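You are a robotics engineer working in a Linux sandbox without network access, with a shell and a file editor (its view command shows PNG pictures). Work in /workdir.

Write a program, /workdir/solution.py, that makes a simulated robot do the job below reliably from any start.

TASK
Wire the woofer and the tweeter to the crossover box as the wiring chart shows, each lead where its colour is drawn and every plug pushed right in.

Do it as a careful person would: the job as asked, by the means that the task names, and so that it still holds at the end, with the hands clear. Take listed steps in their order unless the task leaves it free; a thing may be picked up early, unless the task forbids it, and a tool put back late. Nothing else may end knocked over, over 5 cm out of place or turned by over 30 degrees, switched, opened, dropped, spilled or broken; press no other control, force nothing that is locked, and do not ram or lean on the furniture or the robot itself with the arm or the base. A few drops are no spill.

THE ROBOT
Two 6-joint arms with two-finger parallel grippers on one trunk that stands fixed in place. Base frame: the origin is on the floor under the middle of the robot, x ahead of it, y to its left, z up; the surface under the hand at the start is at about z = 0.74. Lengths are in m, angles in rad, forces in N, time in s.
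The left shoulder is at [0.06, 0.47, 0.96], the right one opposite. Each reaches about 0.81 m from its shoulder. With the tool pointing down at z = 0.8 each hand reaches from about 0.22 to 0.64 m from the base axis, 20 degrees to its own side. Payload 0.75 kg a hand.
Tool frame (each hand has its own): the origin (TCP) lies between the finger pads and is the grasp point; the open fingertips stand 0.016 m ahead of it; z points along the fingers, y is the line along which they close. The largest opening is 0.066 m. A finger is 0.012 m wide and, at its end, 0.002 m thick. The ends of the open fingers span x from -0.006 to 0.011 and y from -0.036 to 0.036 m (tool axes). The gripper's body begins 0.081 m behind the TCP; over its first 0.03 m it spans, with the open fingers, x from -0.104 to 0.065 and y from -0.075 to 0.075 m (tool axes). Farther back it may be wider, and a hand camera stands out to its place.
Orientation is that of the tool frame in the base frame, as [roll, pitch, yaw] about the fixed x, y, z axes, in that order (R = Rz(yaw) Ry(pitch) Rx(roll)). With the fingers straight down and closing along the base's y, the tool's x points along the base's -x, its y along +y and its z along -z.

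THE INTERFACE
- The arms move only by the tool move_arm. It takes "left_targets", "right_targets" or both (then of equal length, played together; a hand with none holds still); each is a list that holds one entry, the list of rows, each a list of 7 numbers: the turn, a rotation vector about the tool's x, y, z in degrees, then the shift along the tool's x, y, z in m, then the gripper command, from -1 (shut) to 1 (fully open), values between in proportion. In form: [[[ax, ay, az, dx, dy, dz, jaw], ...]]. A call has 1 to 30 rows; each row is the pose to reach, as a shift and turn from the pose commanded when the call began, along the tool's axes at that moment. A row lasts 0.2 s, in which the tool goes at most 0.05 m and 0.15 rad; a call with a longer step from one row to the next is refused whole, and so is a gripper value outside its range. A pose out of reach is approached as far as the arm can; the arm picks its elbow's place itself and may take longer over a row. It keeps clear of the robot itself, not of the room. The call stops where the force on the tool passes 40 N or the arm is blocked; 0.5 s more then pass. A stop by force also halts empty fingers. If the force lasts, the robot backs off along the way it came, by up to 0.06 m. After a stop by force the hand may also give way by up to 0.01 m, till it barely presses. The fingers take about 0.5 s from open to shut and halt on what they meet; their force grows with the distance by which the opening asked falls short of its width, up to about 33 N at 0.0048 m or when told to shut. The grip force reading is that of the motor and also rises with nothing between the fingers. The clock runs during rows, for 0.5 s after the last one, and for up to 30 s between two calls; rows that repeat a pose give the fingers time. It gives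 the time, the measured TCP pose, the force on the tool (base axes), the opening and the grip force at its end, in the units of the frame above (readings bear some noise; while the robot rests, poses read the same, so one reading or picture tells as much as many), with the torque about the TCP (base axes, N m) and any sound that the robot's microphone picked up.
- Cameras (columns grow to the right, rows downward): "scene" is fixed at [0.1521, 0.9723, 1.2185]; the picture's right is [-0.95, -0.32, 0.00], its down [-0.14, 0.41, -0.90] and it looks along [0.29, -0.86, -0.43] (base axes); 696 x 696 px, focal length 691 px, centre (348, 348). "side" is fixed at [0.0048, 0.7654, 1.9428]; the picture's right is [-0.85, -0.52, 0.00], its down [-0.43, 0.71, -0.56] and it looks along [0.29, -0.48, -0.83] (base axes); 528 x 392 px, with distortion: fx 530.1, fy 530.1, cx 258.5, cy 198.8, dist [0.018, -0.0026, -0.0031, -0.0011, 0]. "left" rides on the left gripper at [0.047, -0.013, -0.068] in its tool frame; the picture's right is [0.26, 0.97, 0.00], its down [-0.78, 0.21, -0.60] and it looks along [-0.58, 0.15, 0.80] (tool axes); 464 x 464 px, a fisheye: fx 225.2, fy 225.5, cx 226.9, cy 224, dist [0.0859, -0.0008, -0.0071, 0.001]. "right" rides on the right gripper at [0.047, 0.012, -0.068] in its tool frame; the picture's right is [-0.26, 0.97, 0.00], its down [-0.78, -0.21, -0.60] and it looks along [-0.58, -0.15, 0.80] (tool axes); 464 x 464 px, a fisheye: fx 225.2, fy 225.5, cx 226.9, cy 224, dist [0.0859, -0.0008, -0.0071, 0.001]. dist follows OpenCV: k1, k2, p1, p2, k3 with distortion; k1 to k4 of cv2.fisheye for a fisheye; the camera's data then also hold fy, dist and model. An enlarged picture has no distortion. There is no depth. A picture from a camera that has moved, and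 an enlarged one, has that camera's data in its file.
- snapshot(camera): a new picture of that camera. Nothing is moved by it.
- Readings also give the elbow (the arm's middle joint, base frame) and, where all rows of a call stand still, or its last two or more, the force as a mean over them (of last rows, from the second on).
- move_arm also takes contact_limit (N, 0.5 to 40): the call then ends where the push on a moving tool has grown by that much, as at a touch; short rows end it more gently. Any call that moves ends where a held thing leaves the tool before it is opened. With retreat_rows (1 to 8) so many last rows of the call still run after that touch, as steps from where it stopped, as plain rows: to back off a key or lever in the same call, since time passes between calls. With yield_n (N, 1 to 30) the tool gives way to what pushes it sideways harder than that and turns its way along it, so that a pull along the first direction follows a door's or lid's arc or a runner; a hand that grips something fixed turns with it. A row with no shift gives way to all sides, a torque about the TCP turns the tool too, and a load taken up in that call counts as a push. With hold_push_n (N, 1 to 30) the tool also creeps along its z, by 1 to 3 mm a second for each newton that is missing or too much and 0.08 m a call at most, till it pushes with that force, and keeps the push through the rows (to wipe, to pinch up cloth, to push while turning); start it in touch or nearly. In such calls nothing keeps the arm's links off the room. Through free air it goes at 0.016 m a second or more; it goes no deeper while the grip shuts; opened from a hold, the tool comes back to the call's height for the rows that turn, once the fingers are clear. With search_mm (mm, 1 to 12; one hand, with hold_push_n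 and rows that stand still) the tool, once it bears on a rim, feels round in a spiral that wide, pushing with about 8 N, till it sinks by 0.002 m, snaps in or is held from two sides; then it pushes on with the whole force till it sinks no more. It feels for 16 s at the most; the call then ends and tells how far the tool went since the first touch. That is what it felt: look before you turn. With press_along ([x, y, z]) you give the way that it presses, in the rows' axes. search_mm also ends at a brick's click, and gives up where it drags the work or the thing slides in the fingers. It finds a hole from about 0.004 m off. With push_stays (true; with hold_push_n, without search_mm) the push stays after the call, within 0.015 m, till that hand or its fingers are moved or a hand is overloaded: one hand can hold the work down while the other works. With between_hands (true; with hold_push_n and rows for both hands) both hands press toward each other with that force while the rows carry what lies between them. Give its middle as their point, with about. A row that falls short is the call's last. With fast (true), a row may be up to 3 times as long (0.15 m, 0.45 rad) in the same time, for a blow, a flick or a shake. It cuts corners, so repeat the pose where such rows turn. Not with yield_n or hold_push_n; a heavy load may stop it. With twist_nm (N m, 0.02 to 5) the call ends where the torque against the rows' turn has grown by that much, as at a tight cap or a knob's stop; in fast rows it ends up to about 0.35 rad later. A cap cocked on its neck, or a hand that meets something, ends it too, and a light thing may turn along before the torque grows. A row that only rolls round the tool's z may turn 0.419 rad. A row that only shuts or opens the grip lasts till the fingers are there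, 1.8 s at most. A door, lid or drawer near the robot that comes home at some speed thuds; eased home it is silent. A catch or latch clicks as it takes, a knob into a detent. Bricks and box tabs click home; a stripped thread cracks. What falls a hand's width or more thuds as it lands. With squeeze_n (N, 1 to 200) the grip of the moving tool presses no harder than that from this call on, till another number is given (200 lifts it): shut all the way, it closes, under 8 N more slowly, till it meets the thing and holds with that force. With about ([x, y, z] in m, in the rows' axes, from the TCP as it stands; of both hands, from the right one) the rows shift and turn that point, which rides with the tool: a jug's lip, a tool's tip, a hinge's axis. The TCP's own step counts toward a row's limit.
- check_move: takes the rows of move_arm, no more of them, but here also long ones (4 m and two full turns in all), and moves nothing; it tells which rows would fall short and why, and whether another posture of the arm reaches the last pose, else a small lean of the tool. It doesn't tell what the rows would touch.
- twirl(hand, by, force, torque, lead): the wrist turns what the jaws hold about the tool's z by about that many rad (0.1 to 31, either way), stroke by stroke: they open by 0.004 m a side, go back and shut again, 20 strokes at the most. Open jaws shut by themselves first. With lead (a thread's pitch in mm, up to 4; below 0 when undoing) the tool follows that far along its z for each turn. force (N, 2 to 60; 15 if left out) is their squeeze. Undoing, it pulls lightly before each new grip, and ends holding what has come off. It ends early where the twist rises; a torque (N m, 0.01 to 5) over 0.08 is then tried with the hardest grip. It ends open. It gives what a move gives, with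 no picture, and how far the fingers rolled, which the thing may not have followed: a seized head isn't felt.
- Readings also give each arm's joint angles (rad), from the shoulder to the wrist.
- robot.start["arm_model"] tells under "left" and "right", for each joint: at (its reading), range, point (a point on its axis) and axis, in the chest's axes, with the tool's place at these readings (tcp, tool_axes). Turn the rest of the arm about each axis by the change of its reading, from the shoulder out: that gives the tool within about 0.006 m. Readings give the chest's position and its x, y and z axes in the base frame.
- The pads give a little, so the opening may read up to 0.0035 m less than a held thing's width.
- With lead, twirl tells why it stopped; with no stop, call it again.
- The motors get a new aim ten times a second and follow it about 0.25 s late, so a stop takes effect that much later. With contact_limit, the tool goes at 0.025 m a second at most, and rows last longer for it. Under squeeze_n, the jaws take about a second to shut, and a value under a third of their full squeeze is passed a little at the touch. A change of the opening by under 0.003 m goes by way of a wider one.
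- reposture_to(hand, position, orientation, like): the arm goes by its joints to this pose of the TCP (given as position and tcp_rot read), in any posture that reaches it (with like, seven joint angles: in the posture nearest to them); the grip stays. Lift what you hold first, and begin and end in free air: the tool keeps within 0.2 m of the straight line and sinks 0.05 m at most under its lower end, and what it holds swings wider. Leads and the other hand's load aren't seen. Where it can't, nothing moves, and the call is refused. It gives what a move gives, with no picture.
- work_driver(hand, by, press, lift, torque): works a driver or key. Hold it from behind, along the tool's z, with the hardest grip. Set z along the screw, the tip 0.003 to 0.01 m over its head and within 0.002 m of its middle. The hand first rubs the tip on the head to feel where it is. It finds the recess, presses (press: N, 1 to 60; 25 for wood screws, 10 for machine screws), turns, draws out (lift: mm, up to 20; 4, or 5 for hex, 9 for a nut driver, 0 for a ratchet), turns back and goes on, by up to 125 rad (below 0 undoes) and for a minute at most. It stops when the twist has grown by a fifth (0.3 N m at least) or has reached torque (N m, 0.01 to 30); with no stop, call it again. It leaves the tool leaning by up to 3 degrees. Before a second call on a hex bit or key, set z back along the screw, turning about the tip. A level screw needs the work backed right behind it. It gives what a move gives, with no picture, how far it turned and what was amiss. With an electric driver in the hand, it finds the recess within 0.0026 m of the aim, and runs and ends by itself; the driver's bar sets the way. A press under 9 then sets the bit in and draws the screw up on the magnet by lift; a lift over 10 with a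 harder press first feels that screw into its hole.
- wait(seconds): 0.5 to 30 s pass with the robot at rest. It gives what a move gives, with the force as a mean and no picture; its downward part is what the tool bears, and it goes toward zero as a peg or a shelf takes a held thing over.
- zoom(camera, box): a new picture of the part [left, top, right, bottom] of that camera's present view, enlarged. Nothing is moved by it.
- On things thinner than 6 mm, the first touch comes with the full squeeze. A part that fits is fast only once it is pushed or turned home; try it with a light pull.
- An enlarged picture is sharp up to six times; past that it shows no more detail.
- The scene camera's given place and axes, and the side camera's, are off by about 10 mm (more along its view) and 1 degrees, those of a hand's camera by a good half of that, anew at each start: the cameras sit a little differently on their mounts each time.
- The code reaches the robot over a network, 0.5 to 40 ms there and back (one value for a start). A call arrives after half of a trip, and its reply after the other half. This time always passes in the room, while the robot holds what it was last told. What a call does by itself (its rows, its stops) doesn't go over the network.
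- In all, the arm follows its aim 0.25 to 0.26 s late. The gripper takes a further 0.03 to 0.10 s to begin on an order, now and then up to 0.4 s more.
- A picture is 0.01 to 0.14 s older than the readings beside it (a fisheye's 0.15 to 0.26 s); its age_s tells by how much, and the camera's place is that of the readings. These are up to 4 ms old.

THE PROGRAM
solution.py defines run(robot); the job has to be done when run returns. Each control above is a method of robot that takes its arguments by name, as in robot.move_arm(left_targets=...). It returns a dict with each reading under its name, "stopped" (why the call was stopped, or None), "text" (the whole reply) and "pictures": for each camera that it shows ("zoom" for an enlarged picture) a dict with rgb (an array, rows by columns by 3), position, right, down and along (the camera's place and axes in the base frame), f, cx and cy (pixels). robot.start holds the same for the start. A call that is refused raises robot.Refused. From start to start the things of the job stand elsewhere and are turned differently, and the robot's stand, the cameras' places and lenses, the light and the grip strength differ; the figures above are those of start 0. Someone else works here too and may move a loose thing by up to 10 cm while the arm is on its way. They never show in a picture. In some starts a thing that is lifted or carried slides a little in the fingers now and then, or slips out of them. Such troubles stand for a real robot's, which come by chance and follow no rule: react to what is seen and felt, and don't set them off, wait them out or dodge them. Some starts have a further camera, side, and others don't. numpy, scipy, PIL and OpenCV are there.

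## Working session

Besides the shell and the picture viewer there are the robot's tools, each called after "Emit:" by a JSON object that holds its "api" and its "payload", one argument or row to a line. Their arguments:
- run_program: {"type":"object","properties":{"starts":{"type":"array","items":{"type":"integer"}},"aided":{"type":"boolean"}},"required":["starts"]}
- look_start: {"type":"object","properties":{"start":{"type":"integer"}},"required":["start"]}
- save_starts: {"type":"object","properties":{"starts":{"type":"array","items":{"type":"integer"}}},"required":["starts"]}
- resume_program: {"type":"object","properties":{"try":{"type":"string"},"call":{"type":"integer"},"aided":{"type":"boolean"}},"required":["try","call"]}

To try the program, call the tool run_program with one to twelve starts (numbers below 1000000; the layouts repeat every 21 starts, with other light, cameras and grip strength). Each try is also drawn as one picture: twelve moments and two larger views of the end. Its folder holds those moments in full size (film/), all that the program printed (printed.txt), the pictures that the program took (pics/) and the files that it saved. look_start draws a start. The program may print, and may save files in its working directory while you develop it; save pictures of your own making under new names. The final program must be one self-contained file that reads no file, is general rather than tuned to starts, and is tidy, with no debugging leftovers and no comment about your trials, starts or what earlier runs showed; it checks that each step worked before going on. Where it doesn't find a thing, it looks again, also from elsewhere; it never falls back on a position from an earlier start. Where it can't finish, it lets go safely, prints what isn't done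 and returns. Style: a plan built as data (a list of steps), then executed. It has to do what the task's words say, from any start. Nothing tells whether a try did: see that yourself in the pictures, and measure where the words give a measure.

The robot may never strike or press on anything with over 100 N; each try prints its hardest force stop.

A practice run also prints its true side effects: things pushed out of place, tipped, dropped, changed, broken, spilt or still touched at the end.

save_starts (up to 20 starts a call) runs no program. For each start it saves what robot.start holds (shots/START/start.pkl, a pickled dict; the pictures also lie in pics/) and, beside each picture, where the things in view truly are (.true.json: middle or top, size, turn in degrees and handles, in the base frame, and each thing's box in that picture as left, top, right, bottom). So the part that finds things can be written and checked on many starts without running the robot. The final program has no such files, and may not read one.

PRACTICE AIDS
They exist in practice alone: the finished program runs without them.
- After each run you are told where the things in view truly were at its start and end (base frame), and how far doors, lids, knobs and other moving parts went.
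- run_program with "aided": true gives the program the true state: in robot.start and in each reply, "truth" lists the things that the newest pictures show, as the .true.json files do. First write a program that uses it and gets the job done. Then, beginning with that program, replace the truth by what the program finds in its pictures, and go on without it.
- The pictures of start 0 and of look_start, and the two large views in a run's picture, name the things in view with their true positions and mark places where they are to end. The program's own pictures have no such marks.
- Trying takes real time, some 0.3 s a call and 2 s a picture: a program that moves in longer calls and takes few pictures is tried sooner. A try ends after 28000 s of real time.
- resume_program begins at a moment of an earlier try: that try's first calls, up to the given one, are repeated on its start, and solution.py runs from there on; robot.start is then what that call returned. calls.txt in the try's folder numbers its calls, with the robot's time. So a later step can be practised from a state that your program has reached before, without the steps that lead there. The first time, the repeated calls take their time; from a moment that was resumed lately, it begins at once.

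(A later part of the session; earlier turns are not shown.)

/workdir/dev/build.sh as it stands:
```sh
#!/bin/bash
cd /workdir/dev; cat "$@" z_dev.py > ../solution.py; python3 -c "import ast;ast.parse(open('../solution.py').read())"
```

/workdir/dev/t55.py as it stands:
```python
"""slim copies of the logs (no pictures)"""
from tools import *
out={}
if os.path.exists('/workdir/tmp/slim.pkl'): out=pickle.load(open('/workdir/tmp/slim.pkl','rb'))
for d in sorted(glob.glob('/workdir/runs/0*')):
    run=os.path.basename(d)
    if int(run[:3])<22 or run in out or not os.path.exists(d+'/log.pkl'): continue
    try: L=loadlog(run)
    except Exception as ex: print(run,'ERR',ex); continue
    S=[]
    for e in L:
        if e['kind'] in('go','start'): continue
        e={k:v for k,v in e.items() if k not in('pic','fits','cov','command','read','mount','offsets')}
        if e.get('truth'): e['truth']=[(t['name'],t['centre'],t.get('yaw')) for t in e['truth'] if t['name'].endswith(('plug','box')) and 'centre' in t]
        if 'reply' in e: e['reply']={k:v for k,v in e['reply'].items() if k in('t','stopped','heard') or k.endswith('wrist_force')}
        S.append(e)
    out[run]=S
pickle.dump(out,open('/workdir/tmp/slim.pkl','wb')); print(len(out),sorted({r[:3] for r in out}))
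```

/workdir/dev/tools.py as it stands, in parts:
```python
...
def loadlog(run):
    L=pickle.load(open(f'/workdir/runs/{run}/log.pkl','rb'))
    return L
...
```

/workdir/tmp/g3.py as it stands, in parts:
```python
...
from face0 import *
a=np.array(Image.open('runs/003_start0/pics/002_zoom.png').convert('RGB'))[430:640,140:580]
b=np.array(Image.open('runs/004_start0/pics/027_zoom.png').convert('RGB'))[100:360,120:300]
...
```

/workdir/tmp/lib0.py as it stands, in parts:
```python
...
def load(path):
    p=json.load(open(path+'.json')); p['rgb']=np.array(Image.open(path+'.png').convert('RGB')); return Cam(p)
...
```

Emit:
{"api": "run_program", "payload": {
  "starts": [1137,1138,1139,1140,1141,1142,1143,1144,1145],
  "aided": false
}}

```text
start 1137: the program ran to its end; ended at 545 s after 483 calls; force stops 0; side effects: none; picture: runs/038_start1137/film.png
truly, at the start (base frame, m): red test lead middle [0.316, 0.106, 0.743]; red plug middle [0.404, 0.18, 0.746], turned -70.0 degrees; red plug middle [0.431, 0.104, 0.746], turned -70.0 degrees; black test lead middle [0.272, -0.022, 0.743]; black plug middle [0.384, -0.002, 0.746], turned -97.0 degrees; black plug middle [0.372, -0.085, 0.747], turned -104.0 degrees; yellow test lead middle [0.32, -0.128, 0.743]; yellow plug middle [0.431, -0.126, 0.746], turned -110.0 degrees; yellow plug middle [0.411, -0.205, 0.746], turned -111.0 degrees; blue test lead middle [0.284, -0.259, 0.743]; blue plug middle [0.398, -0.251, 0.746], turned -106.0 degrees; blue plug middle [0.376, -0.328, 0.746], turned -106.0 degrees; tweeter test box middle [0.595, -0.325, 0.784], turned -93.0 degrees; crossover box middle [0.588, -0.069, 0.782], turned -89.0 degrees; woofer test box middle [0.6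, 0.185, 0.784], turned -90.0 degrees
truly, at the end (base frame, m): red test lead middle [0.41, 0.118, 0.759]; red plug middle [0.514, 0.211, 0.78], turned -90.0 degrees; red plug middle [0.501, 0.02, 0.78], turned -89.0 degrees; black test lead middle [0.41, 0.067, 0.76]; black plug middle [0.514, 0.159, 0.78], turned -90.0 degrees; black plug middle [0.502, -0.032, 0.78], turned -89.0 degrees; yellow test lead middle [0.414, -0.227, 0.763]; yellow plug middle [0.503, -0.108, 0.78], turned -89.0 degrees; yellow plug middle [0.508, -0.347, 0.78], turned -93.0 degrees; blue test lead middle [0.403, -0.227, 0.76]; blue plug middle [0.504, -0.16, 0.78], turned -89.0 degrees; blue plug middle [0.51, -0.295, 0.78], turned -93.0 degrees; new diaphragm middle [0.385, 0.555, 0.748], turned -98.0 degrees; thumb nut middle [0.36, -0.635, 0.747], turned -90.0 degrees; grey coil middle [0.44, -0.625, 0.749], turned -65.0 degrees; reject tray middle [0.525, 0.535, 0.752], turned -90.0 degrees
All eight plugs are right in.

start 1138: the program ran to its end; ended at 567 s after 498 calls; force stops 0; side effects: none; picture: runs/038_start1138/film.png
truly, at the start (base frame, m): red test lead middle [0.316, 0.208, 0.743]; red plug middle [0.402, 0.284, 0.746], turned -69.0 degrees; red plug middle [0.431, 0.209, 0.746], turned -69.0 degrees; black test lead middle [0.29, 0.049, 0.743]; black plug middle [0.391, 0.104, 0.746], turned -82.0 degrees; black plug middle [0.403, 0.025, 0.746], turned -82.0 degrees; yellow test lead middle [0.329, -0.106, 0.743]; yellow plug middle [0.408, -0.023, 0.746], turned -64.0 degrees; yellow plug middle [0.443, -0.095, 0.746], turned -64.0 degrees; blue test lead middle [0.294, -0.243, 0.743]; blue plug middle [0.401, -0.204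, 0.746], turned -90.0 degrees; blue plug middle [0.401, -0.284, 0.746], turned -90.0 degrees; crossover box middle [0.583, 0.024, 0.782], turned -88.0 degrees; tweeter test box middle [0.585, -0.221, 0.784], turned -84.0 degrees
truly, at the end (base frame, m): red test lead middle [0.394, 0.202, 0.759]; red plug middle [0.491, 0.297, 0.78], turned -89.0 degrees; red plug middle [0.494, 0.111, 0.78], turned -88.0 degrees; black test lead middle [0.393, 0.151, 0.766]; black plug middle [0.491, 0.245, 0.78], turned -89.0 degrees; black plug middle [0.496, 0.059, 0.78], turned -88.0 degrees; yellow test lead middle [0.41, -0.14, 0.764]; yellow plug middle [0.499, -0.017, 0.78], turned -88.0 degrees; yellow plug middle [0.502, -0.256, 0.78], turned -84.0 degrees; blue test lead middle [0.395, -0.14, 0.76]; blue plug middle [0.501, -0.069, 0.78], turned -88.0 degrees; blue plug middle [0.497, -0.204, 0.78], turned -84.0 degrees; thumb nut middle [0.36, -0.535, 0.747], turned -90.0 degrees; grey coil middle [0.44, -0.525, 0.749], turned -65.0 degrees; thumb nut middle [0.39, -0.61, 0.747], turned -90.0 degrees; new diaphragm middle [0.385, 0.655, 0.748], turned -98.0 degrees
All eight plugs are right in.

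start 1139: the program ran to its end; ended at 552 s after 480 calls; force stops 0; side effects: none; picture: runs/038_start1139/film.png
truly, at the start (base frame, m): red test lead middle [0.257, 0.287, 0.743]; red plug middle [0.372, 0.287, 0.746], turned -111.0 degrees; red plug middle [0.344, 0.212, 0.746], turned -111.0 degrees; black test lead middle [0.244, 0.102, 0.743]; black plug middle [0.357, 0.125, 0.746], turned -99.0 degrees; black plug middle [0.344, 0.046, 0.746], turned -99.0 degrees; yellow test lead middle [0.273, -0.093, 0.743]; yellow plug middle [0.376, -0.043, 0.746], turned -85.0 degrees; yellow plug middle [0.384, -0.122, 0.746], turned -85.0 degrees; blue test lead middle [0.316, -0.339, 0.743]; blue plug middle [0.384, -0.247, 0.746], turned -57.0 degrees; blue plug middle [0.428, -0.314, 0.746], turned -57.0 degrees; tweeter test box middle [0.55, -0.265, 0.784], turned -90.0 degrees; crossover box middle [0.534, -0.026, 0.782], turned -97.0 degrees; woofer test box middle [0.537, 0.224, 0.784], turned -96.0 degrees
truly, at the end (base frame, m): red test lead middle [0.358, 0.172, 0.761]; red plug middle [0.455, 0.259, 0.78], turned -96.0 degrees; red plug middle [0.46, 0.074, 0.78], turned -97.0 degrees; black test lead middle [0.353, 0.12, 0.759]; black plug middle [0.449, 0.207, 0.78], turned -96.0 degrees; black plug middle [0.453, 0.023, 0.78], turned -97.0 degrees; yellow test lead middle [0.365, -0.172, 0.763]; yellow plug middle [0.444, -0.053, 0.78], turned -97.0 degrees; yellow plug middle [0.464, -0.291, 0.78], turned -90.0 degrees; blue test lead middle [0.348, -0.173, 0.76]; blue plug middle [0.437, -0.104, 0.78], turned -97.0 degrees; blue plug middle [0.464, -0.239, 0.78], turned -90.0 degrees; thumb nut middle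 [0.31, -0.585, 0.747], turned -90.0 degrees; grey coil middle [0.39, -0.575, 0.749], turned -65.0 degrees; new diaphragm middle [0.335, 0.605, 0.748], turned -98.0 degrees; cream coil middle [0.485, -0.555, 0.753], turned -105.0 degrees
All eight plugs are right in.

start 1140: the program ran to its end; ended at 595 s after 490 calls; force stops 0; side effects: none; picture: runs/038_start1140/film.png
truly, at the start (base frame, m): red test lead middle [0.354, 0.295, 0.745]; red plug middle [0.432, 0.381, 0.746], turned -65.0 degrees; red plug middle [0.467, 0.309, 0.746], turned -61.0 degrees; black test lead middle [0.362, 0.241, 0.743]; black plug middle [0.477, 0.236, 0.746], turned -112.0 degrees; black plug middle [0.446, 0.163, 0.746], turned -113.0 degrees; yellow test lead middle [0.366, 0.015, 0.743]; yellow plug middle [0.475, 0.05, 0.746], turned -93.0 degrees; yellow plug middle [0.472, -0.03, 0.746], turned -93.0 degrees; blue test lead middle [0.366, -0.144, 0.743]; blue plug middle [0.468, -0.09, 0.746], turned -82.0 degrees; blue plug middle [0.479, -0.169, 0.746], turned -82.0 degrees; woofer test box middle [0.63, 0.39, 0.784], turned -91.0 degrees; crossover box middle [0.65, 0.135, 0.782], turned -90.0 degrees
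truly, at the end (base frame, m): red test lead middle [0.457, 0.319, 0.758]; red plug middle [0.544, 0.416, 0.78], turned -90.0 degrees; red plug middle [0.564, 0.225, 0.78], turned -90.0 degrees; black test lead middle [0.456, 0.266, 0.759]; black plug middle [0.544, 0.364, 0.78], turned -90.0 degrees; black plug middle [0.564, 0.173, 0.78], turned -90.0 degrees; yellow test lead middle [0.471, -0.022, 0.762]; yellow plug middle [0.564, 0.097, 0.78], turned -90.0 degrees; yellow plug middle [0.557, -0.148, 0.78], turned -95.0 degrees; blue test lead middle [0.46, -0.038, 0.763]; blue plug middle [0.564, 0.045, 0.78], turned -90.0 degrees; blue plug middle [0.561, -0.097, 0.78], turned -95.0 degrees; thumb nut middle [0.41, -0.435, 0.747], turned -90.0 degrees; thumb nut middle [0.44, -0.51, 0.747], turned -90.0 degrees; grey coil middle [0.49, -0.425, 0.749], turned -65.0 degrees; thumb nut middle [0.51, -0.51, 0.747], turned -90.0 degrees
All eight plugs are right in.

start 1141: the program ran to its end; ended at 606 s after 528 calls; force stops 0; side effects: none; picture: runs/038_start1141/film.png
truly, at the start (base frame, m): red test lead middle [0.333, 0.431, 0.743]; red plug middle [0.448, 0.436, 0.746], turned -108.0 degrees; red plug middle [0.423, 0.36, 0.746], turned -108.0 degrees; black test lead middle [0.308, 0.213, 0.743]; black plug middle [0.423, 0.218, 0.746], turned -108.0 degrees; black plug middle [0.398, 0.142, 0.746], turned -108.0 degrees; yellow test lead middle [0.295, 0.07, 0.743]; yellow plug middle [0.409, 0.082, 0.746], turned -105.0 degrees; yellow plug middle [0.389, 0.005, 0.746], turned -104.0 degrees; blue test lead middle [0.296, -0.148, 0.743]; blue plug middle [0.41, -0.139, 0.746], turned -106.0 degrees; blue plug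 middle [0.388, -0.216, 0.746], turned -106.0 degrees; woofer test box middle [0.588, 0.325, 0.784], turned -98.0 degrees; crossover box middle [0.6, 0.085, 0.782], turned -90.0 degrees; tweeter test box middle [0.587, -0.154, 0.784], turned -99.0 degrees
truly, at the end (base frame, m): red test lead middle [0.412, 0.271, 0.761]; red plug middle [0.506, 0.362, 0.78], turned -98.0 degrees; red plug middle [0.514, 0.175, 0.78], turned -90.0 degrees; black test lead middle [0.41, 0.219, 0.759]; black plug middle [0.499, 0.311, 0.78], turned -97.0 degrees; black plug middle [0.514, 0.123, 0.78], turned -90.0 degrees; yellow test lead middle [0.41, -0.052, 0.764]; yellow plug middle [0.514, 0.047, 0.78], turned -90.0 degrees; yellow plug middle [0.499, -0.166, 0.78], turned -99.0 degrees; blue test lead middle [0.406, -0.052, 0.76]; blue plug middle [0.514, -0.005, 0.78], turned -90.0 degrees; blue plug middle [0.507, -0.115, 0.78], turned -99.0 degrees; thumb nut middle [0.36, -0.485, 0.747], turned -90.0 degrees; grey coil middle [0.44, -0.475, 0.749], turned -65.0 degrees; thumb nut middle [0.39, -0.56, 0.747], turned -90.0 degrees; thumb nut middle [0.46, -0.56, 0.747], turned -90.0 degrees
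the yellow plug in HIGH +: a lead pulls at the yellow plug
All eight plugs are right in.

start 1142: the program ran to its end; ended at 529 s after 457 calls; force stops 0; side effects: none; picture: runs/038_start1142/film.png
truly, at the start (base frame, m): red test lead middle [0.257, 0.428, 0.742]; red plug middle [0.37, 0.407, 0.746], turned -121.0 degrees; red plug middle [0.328, 0.338, 0.746], turned -121.0 degrees; black test lead middle [0.279, 0.213, 0.743]; black plug middle [0.393, 0.232, 0.746], turned -101.0 degrees; black plug middle [0.378, 0.153, 0.746], turned -101.0 degrees; yellow test lead middle [0.315, 0.014, 0.743]; yellow plug middle [0.42, 0.06, 0.746], turned -87.0 degrees; yellow plug middle [0.425, -0.02, 0.746], turned -87.0 degrees; blue test lead middle [0.254, -0.055, 0.743]; blue plug middle [0.367, -0.081, 0.746], turned -121.0 degrees; blue plug middle [0.322, -0.147, 0.746], turned -125.0 degrees; tweeter test box middle [0.585, -0.105, 0.784], turned -88.0 degrees; crossover box middle [0.582, 0.134, 0.782], turned -94.0 degrees; woofer test box middle [0.575, 0.39, 0.784], turned -89.0 degrees
truly, at the end (base frame, m): red test lead middle [0.396, 0.323, 0.761]; red plug middle [0.489, 0.416, 0.78], turned -89.0 degrees; red plug middle [0.503, 0.23, 0.78], turned -94.0 degrees; black test lead middle [0.395, 0.271, 0.759]; black plug middle [0.489, 0.363, 0.78], turned -89.0 degrees; black plug middle [0.499, 0.178, 0.78], turned -94.0 degrees; yellow test lead middle [0.407, -0.016, 0.763]; yellow plug middle [0.493, 0.102, 0.78], turned -94.0 degrees; yellow plug middle [0.501, -0.134, 0.78], turned -88.0 degrees; blue test lead middle [0.391, -0.017, 0.76]; blue plug middle [0.489, 0.05, 0.78], turned -94.0 degrees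; blue plug middle [0.498, -0.082, 0.78], turned -88.0 degrees; thumb nut middle [0.36, -0.435, 0.747], turned -90.0 degrees; thumb nut middle [0.39, -0.51, 0.747], turned -90.0 degrees; grey coil middle [0.44, -0.425, 0.749], turned -65.0 degrees; thumb nut middle [0.46, -0.51, 0.747], turned -90.0 degrees
All eight plugs are right in.

start 1143: the program ran to its end; ended at 743 s after 619 calls; force stops 0; side effects: none; picture: runs/038_start1143/film.png
truly, at the start (base frame, m): red test lead middle [0.342, 0.136, 0.743]; red plug middle [0.445, 0.187, 0.746], turned -84.0 degrees; red plug middle [0.453, 0.107, 0.746], turned -84.0 degrees; black test lead middle [0.357, -0.044, 0.743]; black plug middle [0.446, 0.028, 0.746], turned -71.0 degrees; black plug middle [0.472, -0.047, 0.746], turned -71.0 degrees; yellow test lead middle [0.347, -0.166, 0.743]; yellow plug middle [0.439, -0.097, 0.746], turned -73.0 degrees; yellow plug middle [0.462, -0.173, 0.746], turned -73.0 degrees; blue test lead middle [0.406, -0.316, 0.743]; blue plug middle [0.518, -0.342, 0.746], turned -123.0 degrees; blue plug middle [0.475, -0.409, 0.746], turned -123.0 degrees; tweeter test box middle [0.649, -0.296, 0.784], turned -90.0 degrees; crossover box middle [0.65, -0.065, 0.782], turned -90.0 degrees
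truly, at the end (base frame, m): red test lead middle [0.464, 0.123, 0.759]; red plug middle [0.557, 0.221, 0.78], turned -91.0 degrees; red plug middle [0.564, 0.025, 0.78], turned -90.0 degrees; black test lead middle [0.463, 0.073, 0.759]; black plug middle [0.556, 0.169, 0.78], turned -91.0 degrees; black plug middle [0.564, -0.027, 0.78], turned -90.0 degrees; yellow test lead middle [0.467, -0.215, 0.765]; yellow plug middle [0.564, -0.103, 0.78], turned -90.0 degrees; yellow plug middle [0.563, -0.322, 0.78], turned -90.0 degrees; blue test lead middle [0.46, -0.212, 0.761]; blue plug middle [0.564, -0.155, 0.78], turned -90.0 degrees; blue plug middle [0.563, -0.27, 0.78], turned -90.0 degrees; new diaphragm middle [0.435, 0.555, 0.748], turned -98.0 degrees; thumb nut middle [0.41, -0.635, 0.747], turned -90.0 degrees; grey coil middle [0.49, -0.625, 0.749], turned -65.0 degrees; reject tray middle [0.575, 0.535, 0.752], turned -90.0 degrees
the black plug in LOW -: the black plug sits too steeply in the fingers
the black plug in LOW -: a lead pulls at the black plug
the black plug in LOW -: the black plug sits too steeply in the fingers
All eight plugs are right in.

start 1144: the program ran to its end; ended at 495 s after 439 calls; force stops 0; side effects: none; picture: runs/038_start1144/film.png
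truly, at the start (base frame, m): red test lead middle [0.24, 0.198, 0.741]; red plug middle [0.35, 0.233, 0.746], turned -93.0 degrees; red plug middle [0.346, 0.153, 0.746], turned -93.0 degrees; black test lead middle [0.303, 0.105, 0.743]; black plug middle [0.424, 0.113, 0.746], turned -116.0 degrees; black plug middle [0.389, 0.041, 0.746], turned -116.0 degrees; yellow test lead middle [0.313, -0.079, 0.743]; yellow plug middle [0.422, -0.042, 0.746], turned -91.0 degrees; yellow plug middle [0.42, -0.122, 0.746], turned -91.0 degrees; blue test lead middle [0.36, -0.209, 0.743]; blue plug middle [0.469, -0.171, 0.746], turned -91.0 degrees; blue plug middle [0.467, -0.251, 0.746], turned -91.0 degrees; crossover box middle [0.592, -0.027, 0.782], turned -90.0 degrees; tweeter test box middle [0.59, -0.289, 0.784], turned -91.0 degrees; woofer test box middle [0.572, 0.217, 0.784], turned -89.0 degrees
truly, at the end (base frame, m): red test lead middle [0.397, 0.147, 0.761]; red plug middle [0.486, 0.242, 0.78], turned -89.0 degrees; red plug middle [0.506, 0.063, 0.78], turned -90.0 degrees; black test lead middle [0.399, 0.085, 0.759]; black plug middle [0.486, 0.19, 0.78], turned -89.0 degrees; black plug middle [0.506, 0.011, 0.78], turned -90.0 degrees; yellow test lead middle [0.413, -0.187, 0.772]; yellow plug middle [0.507, -0.065, 0.78], turned -89.0 degrees; yellow plug middle [0.504, -0.312, 0.78], turned -92.0 degrees; blue test lead middle [0.405, -0.187, 0.761]; blue plug middle [0.507, -0.117, 0.78], turned -90.0 degrees; blue plug middle [0.505, -0.261, 0.78], turned -91.0 degrees; thumb nut middle [0.36, -0.585, 0.747], turned -90.0 degrees; new diaphragm middle [0.385, 0.605, 0.748], turned -98.0 degrees; grey coil middle [0.44, -0.575, 0.749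], turned -65.0 degrees; thumb nut middle [0.39, -0.66, 0.747], turned -90.0 degrees
All eight plugs are right in.

start 1145: the program ran to its end; ended at 521 s after 452 calls; force stops 0; side effects: none; picture: runs/038_start1145/film.png
truly, at the start (base frame, m): red test lead middle [0.383, 0.411, 0.743]; red plug middle [0.498, 0.399, 0.746], turned -116.0 degrees; red plug middle [0.462, 0.327, 0.746], turned -116.0 degrees; black test lead middle [0.309, 0.139, 0.743]; black plug middle [0.42, 0.108, 0.746], turned -126.0 degrees; black plug middle [0.373, 0.043, 0.746], turned -126.0 degrees; yellow test lead middle [0.332, -0.132, 0.743]; yellow plug middle [0.425, -0.065, 0.746], turned -75.0 degrees; yellow plug middle [0.446, -0.142, 0.746], turned -74.0 degrees; blue test lead middle [0.27, -0.262, 0.743]; blue plug middle [0.344, -0.173, 0.746], turned -60.0 degrees; blue plug middle [0.383, -0.244, 0.746], turned -61.0 degrees; crossover box middle [0.591, 0.022, 0.782], turned -91.0 degrees; woofer test box middle [0.585, 0.261, 0.784], turned -89.0 degrees; tweeter test box middle [0.589, -0.229, 0.784], turned -89.0 degrees
truly, at the end (base frame, m): red test lead middle [0.402, 0.198, 0.761]; red plug middle [0.499, 0.286, 0.78], turned -89.0 degrees; red plug middle [0.507, 0.114, 0.78], turned -92.0 degrees; black test lead middle [0.402, 0.149, 0.759]; black plug middle [0.499, 0.234, 0.78], turned -89.0 degrees; black plug middle [0.506, 0.062, 0.78], turned -92.0 degrees; yellow test lead middle [0.414, -0.135, 0.763]; yellow plug middle [0.504, -0.014, 0.78], turned -91.0 degrees; yellow plug middle [0.503, -0.257, 0.78], turned -89.0 degrees; blue test lead middle [0.4, -0.134, 0.76]; blue plug middle [0.503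, -0.066, 0.78], turned -91.0 degrees; blue plug middle [0.502, -0.205, 0.78], turned -89.0 degrees; thumb nut middle [0.36, -0.535, 0.747], turned -90.0 degrees; grey coil middle [0.44, -0.525, 0.749], turned -65.0 degrees; thumb nut middle [0.39, -0.61, 0.747], turned -90.0 degrees; cream coil middle [0.535, -0.505, 0.753], turned -105.0 degrees
All eight plugs are right in.
```

```bash
cd /workdir/dev; python3 - <<'EOF'
import glob,os,cv2,numpy as np
runs=sorted(glob.glob('/workdir/runs/03[78]_start*'))[-10:]
cols=[]
for r in runs:
    fs=sorted(glob.glob(r+'/pics/*_zoom.png'),key=lambda f:int(os.path.basename(f).split('_')[0]))[-4:][::-1]
    ims=[cv2.resize(cv2.rotate(cv2.imread(f),cv2.ROTATE_180)[60:340,40:440],(220,154),interpolation=cv2.INTER_AREA) for f in fs]
    row=(255*(np.hstack(ims)/255.)**0.75).astype(np.uint8); cv2.putText(row,r[-4:],(3,148),0,0.5,(0,255,0),2); cols.append(row)
cv2.imwrite('/workdir/tmp/m1.jpg',np.hstack([np.vstack(cols[:5]),np.zeros((770,8,3),np.uint8),np.vstack(cols[5:])]))
EOF
ls ../runs/038_start1143/pics | grep png | sed 's/_zoom.png//' | tr '\n' ' '
```

```text
000_left.png 000_right.png 000_scene.png 000_side.png 002_left.png 005_right.png 007 008 011 012 016 017 019 020 024 027 031 036 040 044_left.png 047_left.png 049_left.png 053_right.png 056_right.png 058_right.png 062 067 071 079 090 092 115 118 122 126 133 147 150 172 174 179 182 188 202 204 225 229 233 237 240 242 250 264 266 282 287 290 304 310 313 333 339 343 345 352 365 368 386 390 393 400 408 411 429 431 436 439 446 456 458 479 481 485 488 506 510 513 521 534 536 557 559 563 566 573 583 585 606 608 612 615 623 636 638 658 661 663 666 668 
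```

View /workdir/tmp/m1.jpg

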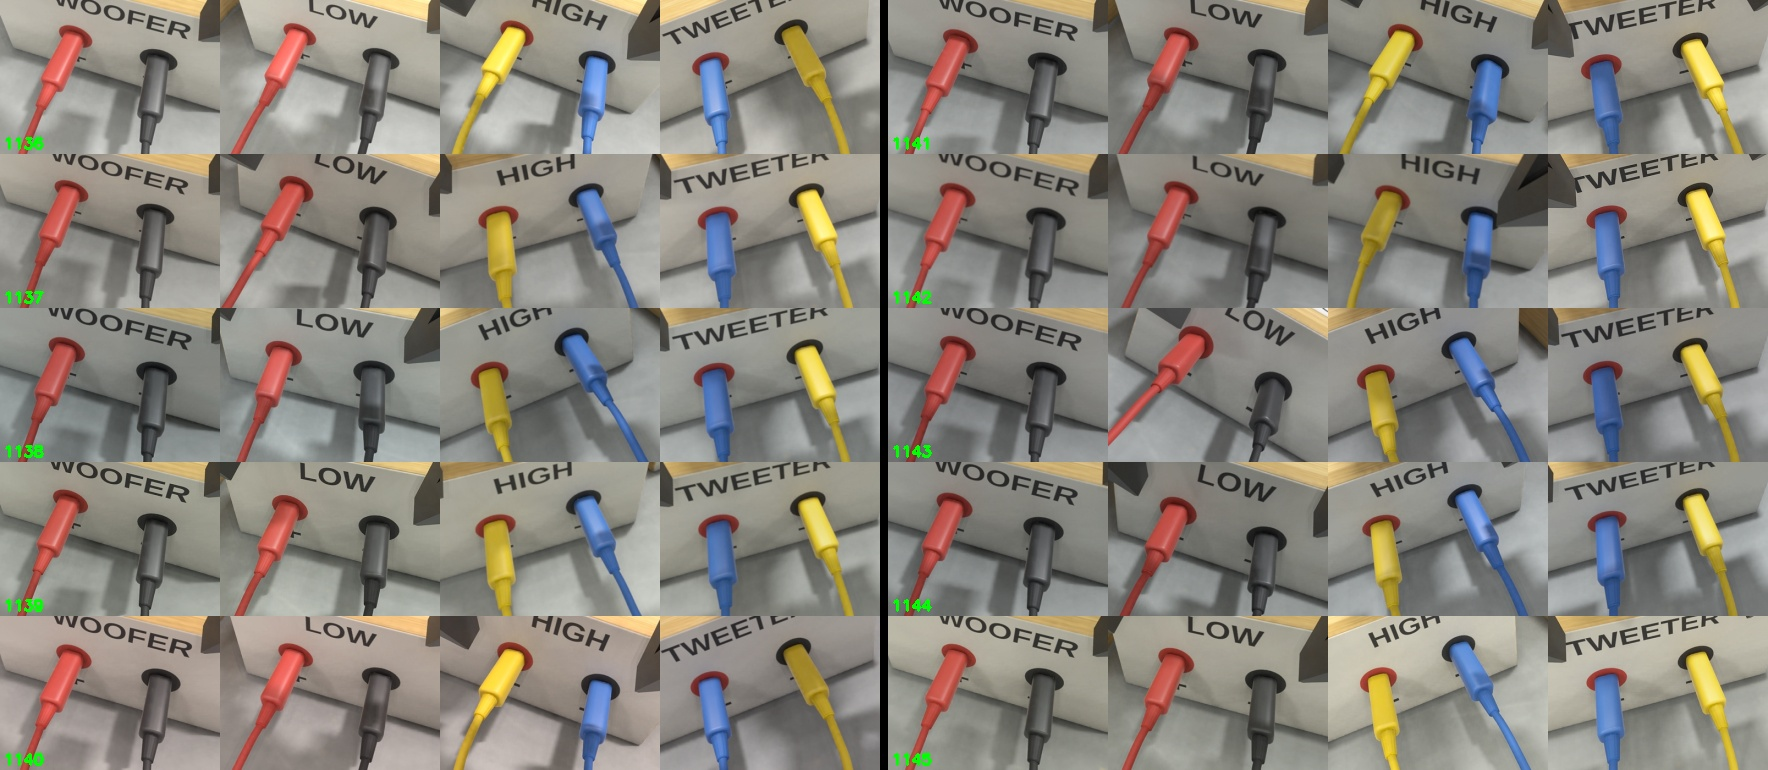

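```bash
cd /workdir/dev; for r in 038_start1141 037_start1126; do ls ../runs/$r/pics | grep zoom.png | sed 's/_zoom.png//' | tr '\n' ' '; echo; done; python3 - <<'EOF'
import glob,os,cv2,numpy as np
ims=[]
for n in (229,237,242,250,266,282,290,304,333,345,368,386):
    im=cv2.resize(cv2.imread(f'/workdir/runs/038_start1143/pics/{n}_zoom.png'),(280,280),interpolation=cv2.INTER_AREA); im=(255*(im/255.)**0.7).astype(np.uint8)
    cv2.putText(im,str(n),(5,18),0,0.6,(0,255,0),2); ims.append(im)
cv2.imwrite('/workdir/tmp/m.jpg',np.vstack([np.hstack(ims[:6]),np.hstack(ims[6:])]))
EOF
```

```text
007 008 011 012 016 017 019 020 024 028 033 036 040 043 053 058 061 069 080 083 106 109 114 117 125 139 141 165 167 172 175 182 196 198 220 222 224 229 232 239 249 251 272 275 282 285 305 309 312 319 331 333 346 348 369 371 375 379 386 399 401 426 428 432 435 442 456 458 480 483 487 490 492 500 513 517 520 528 541 543 564 567 570 572 574 
007 008 011 012 016 017 019 020 023 026 031 035 038 053 058 062 070 081 083 107 109 114 117 137 141 145 152 166 168 192 194 196 198 203 206 211 215 218 220 239 243 246 254 262 264 286 288 292 296 303 315 318 340 343 347 351 358 368 370 392 395 398 402 406 413 430 432 453 457 461 464 471 483 485 507 509 512 516 519 526 536 538 560 562 564 568 570 
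```

View /workdir/tmp/m.jpg

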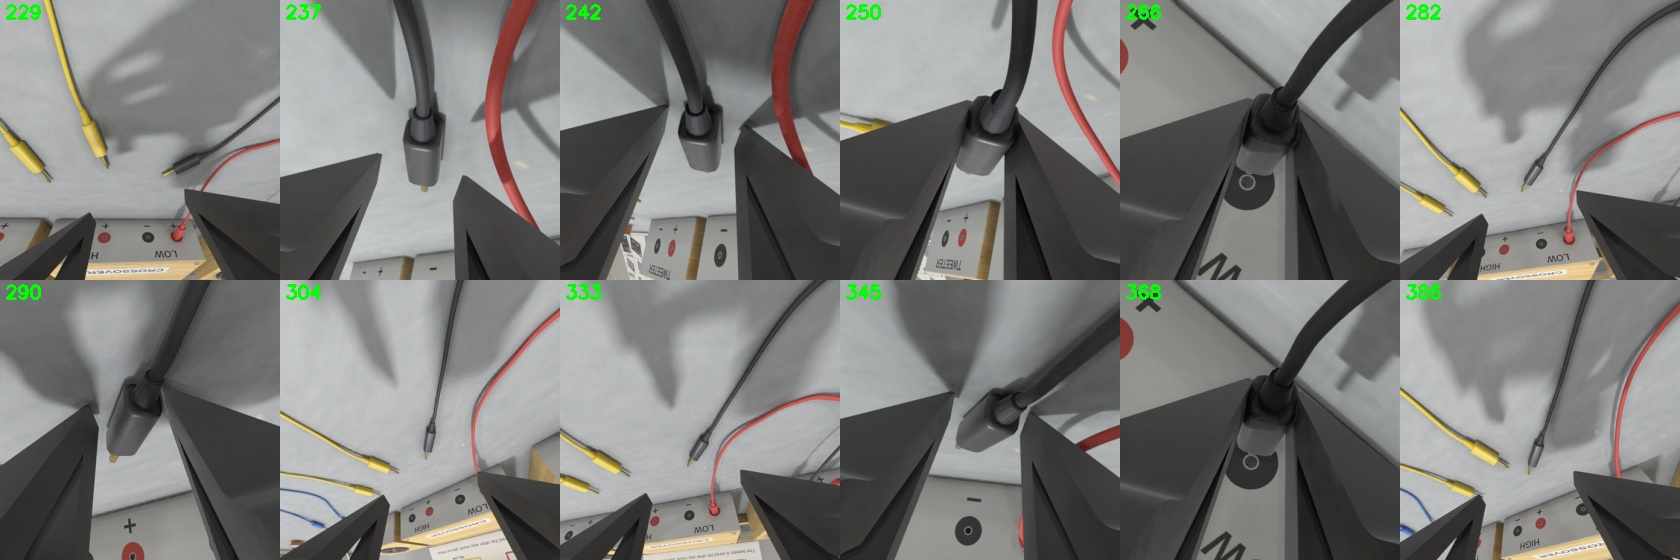

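```bash
cd /workdir/dev; python3 t55.py; python3 - <<'EOF'
from tools import *
S=pickle.load(open('/workdir/tmp/slim.pkl','rb'))
pit=lambda T: np.degrees(np.arctan2(T[2,0],-T[0,0]))
from collections import Counter
C=Counter()
for run,L in S.items():
    if int(run[:3])<26: continue
    cur=None; out=[]
    for e in L:
        if e['kind']=='hold':
            cur=dict(p=round(pit(e['plug'])),i=e['index'],side=e['side'],cost=e['cost'],lean=np.degrees(e['lean']),f=[],tr='',n=0); out.append(cur); C[cur['p']]+=1
        elif cur and e['kind']=='fit' and e['what']=='hold': cur['f'].append(f"{pit(e['held']):.0f}({e['share']:.2f})")
        elif cur and e['kind']=='trouble': cur['tr']+=e['text'].split(': ')[1][:30]
        elif cur and e['kind']=='step' and e['what']=='push': cur['n']+=1
    for c in out:
        if c['p']>=37 and c['f']: print(run,int(run.split('start')[1])%21,c['i'],c['side'][0],f"{c['cost']:.2f} {c['lean']:.0f}",' '.join(c['f']),c['n'],c['tr'])
print(C)
EOF
```

```text
111 ['022', '023', '024', '025', '026', '027', '028', '029', '030', '031', '032', '033', '035', '036']
026_start128 2 5 l 0.76 -10 36(0.98) 36(1.00) 36(0.98) 14 
027_start132 6 5 l 0.89 -10 39(0.95) 39(0.95) 10 
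028_start212 2 5 l 0.78 -10 35(0.94) 0 the held thing left the tool
029_start1010 2 5 l 0.81 -10 35(1.00) 34(1.00) 9 
029_start1014 6 5 l 0.89 -10 37(1.00) 37(1.00) 10 
030_start233 2 5 l 0.76 -10 38(0.94) 38(1.00) 12 
030_start254 2 5 l 0.77 -10 37(1.00) 38(1.00) 36(1.00) 14 
031_start317 2 5 l 0.74 -10 37(1.00) 37(1.00) 10 
032_start401 2 5 l 0.72 -10 37(1.00) 37(1.00) 10 
033_start434 14 4 l 1.31 -10 39(1.00) 38(1.00) 10 
035_start455 14 4 l 1.15 -10 36(0.88) 35(0.84) 35(0.85) 13 
036_start468 6 5 l 0.78 -10 38(0.95) 37(0.97) 10 
036_start471 9 5 r 0.88 0 38(0.78) 37(0.95) 10 
Counter({16: 756, 21: 99, 3: 75, 26: 52, 37: 15, 31: 10})
```

```bash
cd /workdir/dev && cmp ../solution.py old/036/solution_final.py && ./build.sh a_vision.py b_arm.py c_bench.py d_job.py
```

```text
(no output)
```

Emit:
{"api": "run_program", "payload": {
  "starts": [1143,1141,1126],
  "aided": true
}}

```text
start 1143: the program ran to its end; ended at 614 s after 524 calls; force stops 0; side effects: none; picture: runs/039_start1143/film.png
truly, at the start (base frame, m): red test lead middle [0.342, 0.136, 0.743]; red plug middle [0.445, 0.187, 0.746], turned -84.0 degrees; red plug middle [0.453, 0.107, 0.746], turned -84.0 degrees; black test lead middle [0.357, -0.044, 0.743]; black plug middle [0.446, 0.028, 0.746], turned -71.0 degrees; black plug middle [0.472, -0.047, 0.746], turned -71.0 degrees; yellow test lead middle [0.347, -0.166, 0.743]; yellow plug middle [0.439, -0.097, 0.746], turned -73.0 degrees; yellow plug middle [0.462, -0.173, 0.746], turned -73.0 degrees; blue test lead middle [0.406, -0.316, 0.743]; blue plug middle [0.518, -0.342, 0.746], turned -123.0 degrees; blue plug middle [0.475, -0.409, 0.746], turned -123.0 degrees; tweeter test box middle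 [0.649, -0.296, 0.784], turned -90.0 degrees; crossover box middle [0.65, -0.065, 0.782], turned -90.0 degrees
truly, at the end (base frame, m): red test lead middle [0.464, 0.123, 0.759]; red plug middle [0.557, 0.221, 0.78], turned -91.0 degrees; red plug middle [0.564, 0.025, 0.78], turned -90.0 degrees; black test lead middle [0.463, 0.074, 0.759]; black plug middle [0.556, 0.169, 0.78], turned -91.0 degrees; black plug middle [0.564, -0.027, 0.78], turned -90.0 degrees; yellow test lead middle [0.468, -0.214, 0.765]; yellow plug middle [0.564, -0.103, 0.78], turned -90.0 degrees; yellow plug middle [0.563, -0.322, 0.78], turned -90.0 degrees; blue test lead middle [0.46, -0.212, 0.761]; blue plug middle [0.564, -0.155, 0.78], turned -90.0 degrees; blue plug middle [0.563, -0.27, 0.78], turned -90.0 degrees; new diaphragm middle [0.435, 0.555, 0.748], turned -98.0 degrees; thumb nut middle [0.41, -0.635, 0.747], turned -90.0 degrees; grey coil middle [0.49, -0.625, 0.749], turned -65.0 degrees; reject tray middle [0.575, 0.535, 0.752], turned -90.0 degrees
the black plug in LOW -: the black plug sits too steeply in the fingers
All eight plugs are right in.

start 1141: the program ran to its end; ended at 561 s after 487 calls; force stops 0; side effects: none; picture: runs/039_start1141/film.png
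truly, at the start (base frame, m): red test lead middle [0.333, 0.431, 0.743]; red plug middle [0.448, 0.436, 0.746], turned -108.0 degrees; red plug middle [0.423, 0.36, 0.746], turned -108.0 degrees; black test lead middle [0.308, 0.213, 0.743]; black plug middle [0.423, 0.218, 0.746], turned -108.0 degrees; black plug middle [0.398, 0.142, 0.746], turned -108.0 degrees; yellow test lead middle [0.295, 0.07, 0.743]; yellow plug middle [0.409, 0.082, 0.746], turned -105.0 degrees; yellow plug middle [0.389, 0.005, 0.746], turned -104.0 degrees; blue test lead middle [0.296, -0.148, 0.743]; blue plug middle [0.41, -0.139, 0.746], turned -106.0 degrees; blue plug middle [0.388, -0.216, 0.746], turned -106.0 degrees; woofer test box middle [0.588, 0.325, 0.784], turned -98.0 degrees; crossover box middle [0.6, 0.085, 0.782], turned -90.0 degrees; tweeter test box middle [0.587, -0.154, 0.784], turned -99.0 degrees
truly, at the end (base frame, m): red test lead middle [0.412, 0.271, 0.761]; red plug middle [0.506, 0.362, 0.78], turned -98.0 degrees; red plug middle [0.514, 0.175, 0.78], turned -90.0 degrees; black test lead middle [0.41, 0.219, 0.759]; black plug middle [0.499, 0.311, 0.78], turned -97.0 degrees; black plug middle [0.514, 0.123, 0.78], turned -90.0 degrees; yellow test lead middle [0.41, -0.052, 0.764]; yellow plug middle [0.514, 0.047, 0.78], turned -90.0 degrees; yellow plug middle [0.5, -0.166, 0.78], turned -100.0 degrees; blue test lead middle [0.407, -0.051, 0.76]; blue plug middle [0.514, -0.005, 0.78], turned -90.0 degrees; blue plug middle [0.508, -0.115, 0.78], turned -100.0 degrees; thumb nut middle [0.36, -0.485, 0.747], turned -90.0 degrees; grey coil middle [0.44, -0.475, 0.749], turned -65.0 degrees; thumb nut middle [0.39, -0.56, 0.747],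 turned -90.0 degrees; thumb nut middle [0.46, -0.56, 0.747], turned -90.0 degrees
All eight plugs are right in.

start 1126: the program ran to its end; ended at 604 s after 530 calls; force stops 0; side effects: none; picture: runs/039_start1126/film.png
truly, at the start (base frame, m): red test lead middle [0.283, 0.229, 0.743]; red plug middle [0.377, 0.295, 0.746], turned -75.0 degrees; red plug middle [0.397, 0.218, 0.746], turned -75.0 degrees; black test lead middle [0.324, 0.027, 0.744]; black plug middle [0.397, 0.115, 0.746], turned -58.0 degrees; black plug middle [0.431, 0.056, 0.746], turned -55.0 degrees; yellow test lead middle [0.341, -0.081, 0.744]; yellow plug middle [0.435, -0.023, 0.746], turned -82.0 degrees; yellow plug middle [0.458, -0.098, 0.746], turned -78.0 degrees; blue test lead middle [0.255, -0.135, 0.742]; blue plug middle [0.357, -0.08, 0.746], turned -78.0 degrees; blue plug middle [0.367, -0.158, 0.746], turned -82.0 degrees; tweeter test box middle [0.575, -0.218, 0.784], turned -90.0 degrees; crossover box middle [0.588, 0.024, 0.782], turned -87.0 degrees; woofer test box middle [0.59, 0.289, 0.784], turned -83.0 degrees
truly, at the end (base frame, m): red test lead middle [0.404, 0.212, 0.757]; red plug middle [0.501, 0.304, 0.78], turned -82.0 degrees; red plug middle [0.498, 0.11, 0.78], turned -87.0 degrees; black test lead middle [0.413, 0.139, 0.756]; black plug middle [0.508, 0.252, 0.78], turned -82.0 degrees; black plug middle [0.501, 0.058, 0.78], turned -87.0 degrees; yellow test lead middle [0.404, -0.131, 0.762]; yellow plug middle [0.505, -0.018, 0.78], turned -87.0 degrees; yellow plug middle [0.489, -0.245, 0.78], turned -90.0 degrees; blue test lead middle [0.394, -0.13, 0.76]; blue plug middle [0.508, -0.07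, 0.78], turned -87.0 degrees; blue plug middle [0.489, -0.193, 0.78], turned -90.0 degrees; thumb nut middle [0.36, -0.535, 0.747], turned -90.0 degrees; grey coil middle [0.44, -0.525, 0.749], turned -65.0 degrees; thumb nut middle [0.39, -0.61, 0.747], turned -90.0 degrees; thumb nut middle [0.46, -0.61, 0.747], turned -90.0 degrees
the black plug in LOW -: the black plug is not where it lay
All eight plugs are right in.
```

```bash
cd /workdir/dev; cp old/036/solution_final.py ../solution.py; for r in 039_start1143 039_start1126; do python3 tl.py $r | cut -c1-150 | grep -B4 -A9 TROUBLE; done; python3 - <<'EOF'
from tools import *
pit=lambda T: np.degrees(np.arctan2(T[2,0],-T[0,0]))
for run in ('039_start1143','039_start1126'):
    L=loadlog(run); t=[e['call'] for e in L if e['kind']=='trouble'][0]
    for e in L:
        if t-45<e['call']<t+70 and e['kind']=='fit' and e['what'] in('hold','follow'): print(e['call'],e['what'],f"{e['share']:.2f}",f"{pit(e['held']):.0f} {e['held'][:3,3]*1000}" if 'held' in e else '',end=' | ')
    print()
EOF
```

```text
    178-192 run->[-3.6 -0.3 -0. ] push n=11 end [18.  -0.7 -0.1] F [-19.   6.   2.] minFx -19 owed 6.0
    197 gap 2  0.93 [-0.1 -0.2  0.  -8.4  0.1  0.3]
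197 t=245 the black plug in LOW -
    203 hold left cost 1.62 lean -28 pitch 37 skew -12 op 25 at [460.   4.] -56
    232 TROUBLE the black plug in LOW -: the black plug sits too steeply in the fingers
    234 lay [491. -33. 779.] -> [447. -13.]
244 t=311 the black plug in LOW -
    247 hold right cost 1.11 lean 20 pitch 26 skew 24 op 25 at [448. -14.] -43
    258 tug 3.7 [ -4.6 -10.2   1.8]
    265 tug 3.9 [ 5.6 10.5 -0.8]
    274-287 run->[-1.1 -0.7 -0.1] push n=10 end [17.7  0.3  0.5] F [-15.  -3.   1.] minFx -15 owed 6.2
    292 gap 3  0.95 [ 0.1  0.4  0.1 16.4 -0.  -0.9]
292 t=367 the yellow plug in HIGH +
    294 hold right cost 0.22 lean 10 pitch 21 skew 0 op 25 at [ 438. -102.] 16
    165 gap 1  0.92 [ 0.1 -0.   0.   2.2 -0.2  0.5]
165 t=201 the black plug in LOW -
    169 hold left cost 0.97 lean -10 pitch 16 skew 24 op 25 at [473.  53.] -9
    176 follow  black 0.48 [ 1.7  0.6  0.9 -1.1  0.8 -6.6]
    176 TROUBLE the black plug in LOW -: the black plug is not where it lay
178 t=223 the black plug in LOW -
    180 hold left cost 0.45 lean 0 pitch 16 skew 24 op 25 at [478.  52.] -10
    188 follow  black 0.69 [ 0.9 -1.6  4.2  0.6 15.4  2. ]
    190 follow  black 0.70 [-0.4 -0.4  0.4  0.2  0.3 -0.6]
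    196 follow  black 0.67 [ 0.5 -0.4 -0.3  0.5  0.1  0.7]
    199 tug 3.7 [ 7.2 -6.3  0.4]
    202 lay [432.  56. 797.] -> [423. 116.]
    212 hold left cost 0.44 lean -10 pitch 16 skew 0 op 17 at [441. 114.] -8
    216 follow  black 0.59 [-0.7 -4.3  9.2  1.2 12.8  9. ]
207 follow 0.74  | 210 follow 0.76  | 217 hold 1.00 38 [ 1.65  0.11 13.46] | 232 hold 0.82 50 [ 4.37  0.02 13.26] | 251 follow 0.90  | 254 follow 0.72  | 261 hold 1.00 27 [-2.14  0.33 13.79] | 273 hold 0.97 27 [-2.43  0.21 14.27] | 298 follow 0.98  | 301 follow 1.00  | 
144 hold 0.94 16 [3.65 0.07 9.24] | 173 follow 0.73  | 176 follow 0.48  | 184 follow 0.72  | 188 follow 0.69  | 190 follow 0.70  | 193 follow 0.72  | 196 follow 0.67  | 216 follow 0.59  | 219 follow 1.00  | 222 follow 0.88  | 225 follow 0.91  | 227 follow 0.84  | 234 hold 1.00 33 [-4.33 -0.06  8.2 ] | 244 hold 0.80 32 [-4.4  -0.1   8.31] | 
```

```bash
cd /workdir/dev; python3 show.py 039_start1143 217,232 2 420; cp ../tmp/m.jpg ../tmp/m1.jpg; python3 show.py 039_start1126 173,176 2 420; python3 - <<'EOF'
from tools import *
cv2.imwrite('/workdir/tmp/m.jpg',np.hstack([cv2.imread('/workdir/tmp/m1.jpg'),cv2.imread('/workdir/tmp/m.jpg')]))
L=loadlog('039_start1143')
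for e in L:
    if e['kind']=='look' and e['call'] in(217,230,232):
        print(e['call'],[{k:v for k,v in t.items() if k not in('box','boxes')} for t in e['truth'] if t['name']=='black plug'][:2])
EOF
```

```text
2 pictures
2 pictures
217 [{'name': 'black plug', 'centre': [0.556, 0.169, 0.78], 'size': [0.012, 0.012, 0.058], 'yaw': -92.0, 'tilt': 90, 'foot_top_z': [0.773, 0.786]}, {'name': 'black plug', 'centre': [0.428, 0.046, 0.792], 'size': [0.012, 0.012, 0.058], 'yaw': -158.0, 'tilt': 89, 'foot_top_z': [0.785, 0.799]}]
230 [{'name': 'black plug', 'centre': [0.556, 0.169, 0.78], 'size': [0.012, 0.012, 0.058], 'yaw': -92.0, 'tilt': 90, 'foot_top_z': [0.774, 0.786]}, {'name': 'black plug', 'centre': [0.548, -0.027, 0.854], 'size': [0.012, 0.012, 0.058], 'yaw': -90.0, 'tilt': 90, 'foot_top_z': [0.845, 0.862]}]
232 [{'name': 'black plug', 'centre': [0.556, 0.169, 0.78], 'size': [0.012, 0.012, 0.058], 'yaw': -92.0, 'tilt': 90, 'foot_top_z': [0.774, 0.786]}, {'name': 'black plug', 'centre': [0.528, -0.027, 0.779], 'size': [0.012, 0.012, 0.058], 'yaw': -90.0, 'tilt': 90, 'foot_top_z': [0.771, 0.787]}]
```

View /workdir/tmp/m.jpg

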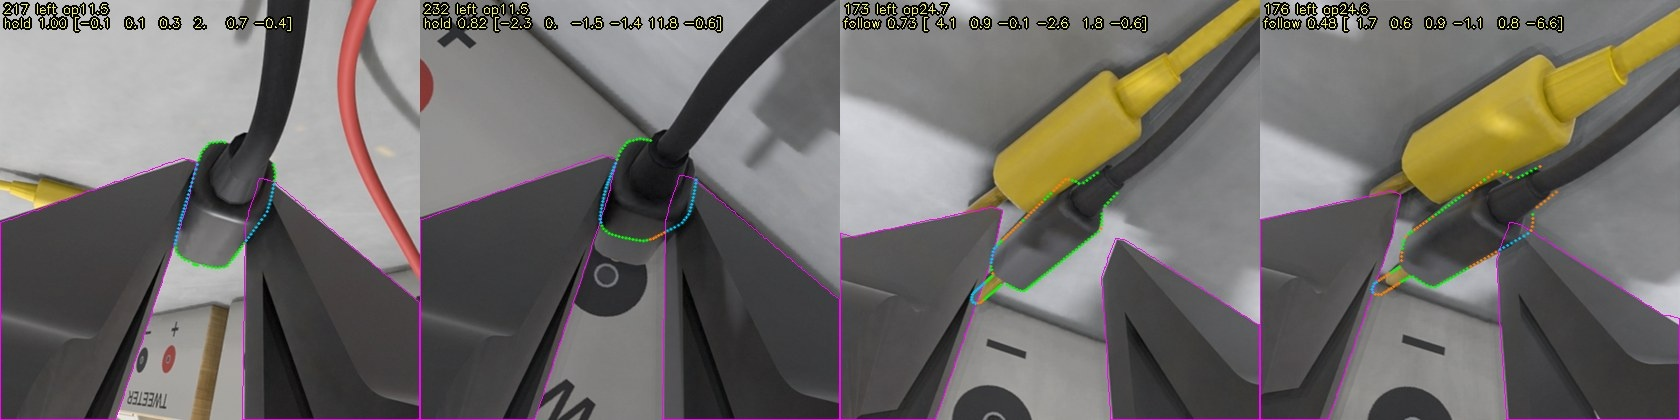

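```bash
cd /workdir; cmp solution.py dev/old/036/solution_final.py && echo same; wc -l solution.py; ls dev | head -50
```

```text
same
1680 solution.py
a_vision.py
b_arm.py
build.sh
c_bench.py
d_job.py
final.sh
gr.py
head.txt
lay.py
lint.py
mkstate.py
nl.py
old
pics.py
s_state.py
show.py
sub.py
t1.py
t10.py
t11.py
t12.py
t13.py
t14.py
t15.py
t16.py
t17.py
t18.py
t19.py
t2.py
t20.py
t21.py
t22.py
t23.py
t24.py
t25.py
t26.py
t27.py
t28.py
t29.py
t3.py
t30.py
t31.py
t32.py
t33.py
t34.py
t35.py
t36.py
t37.py
t38.py
t39.py
```

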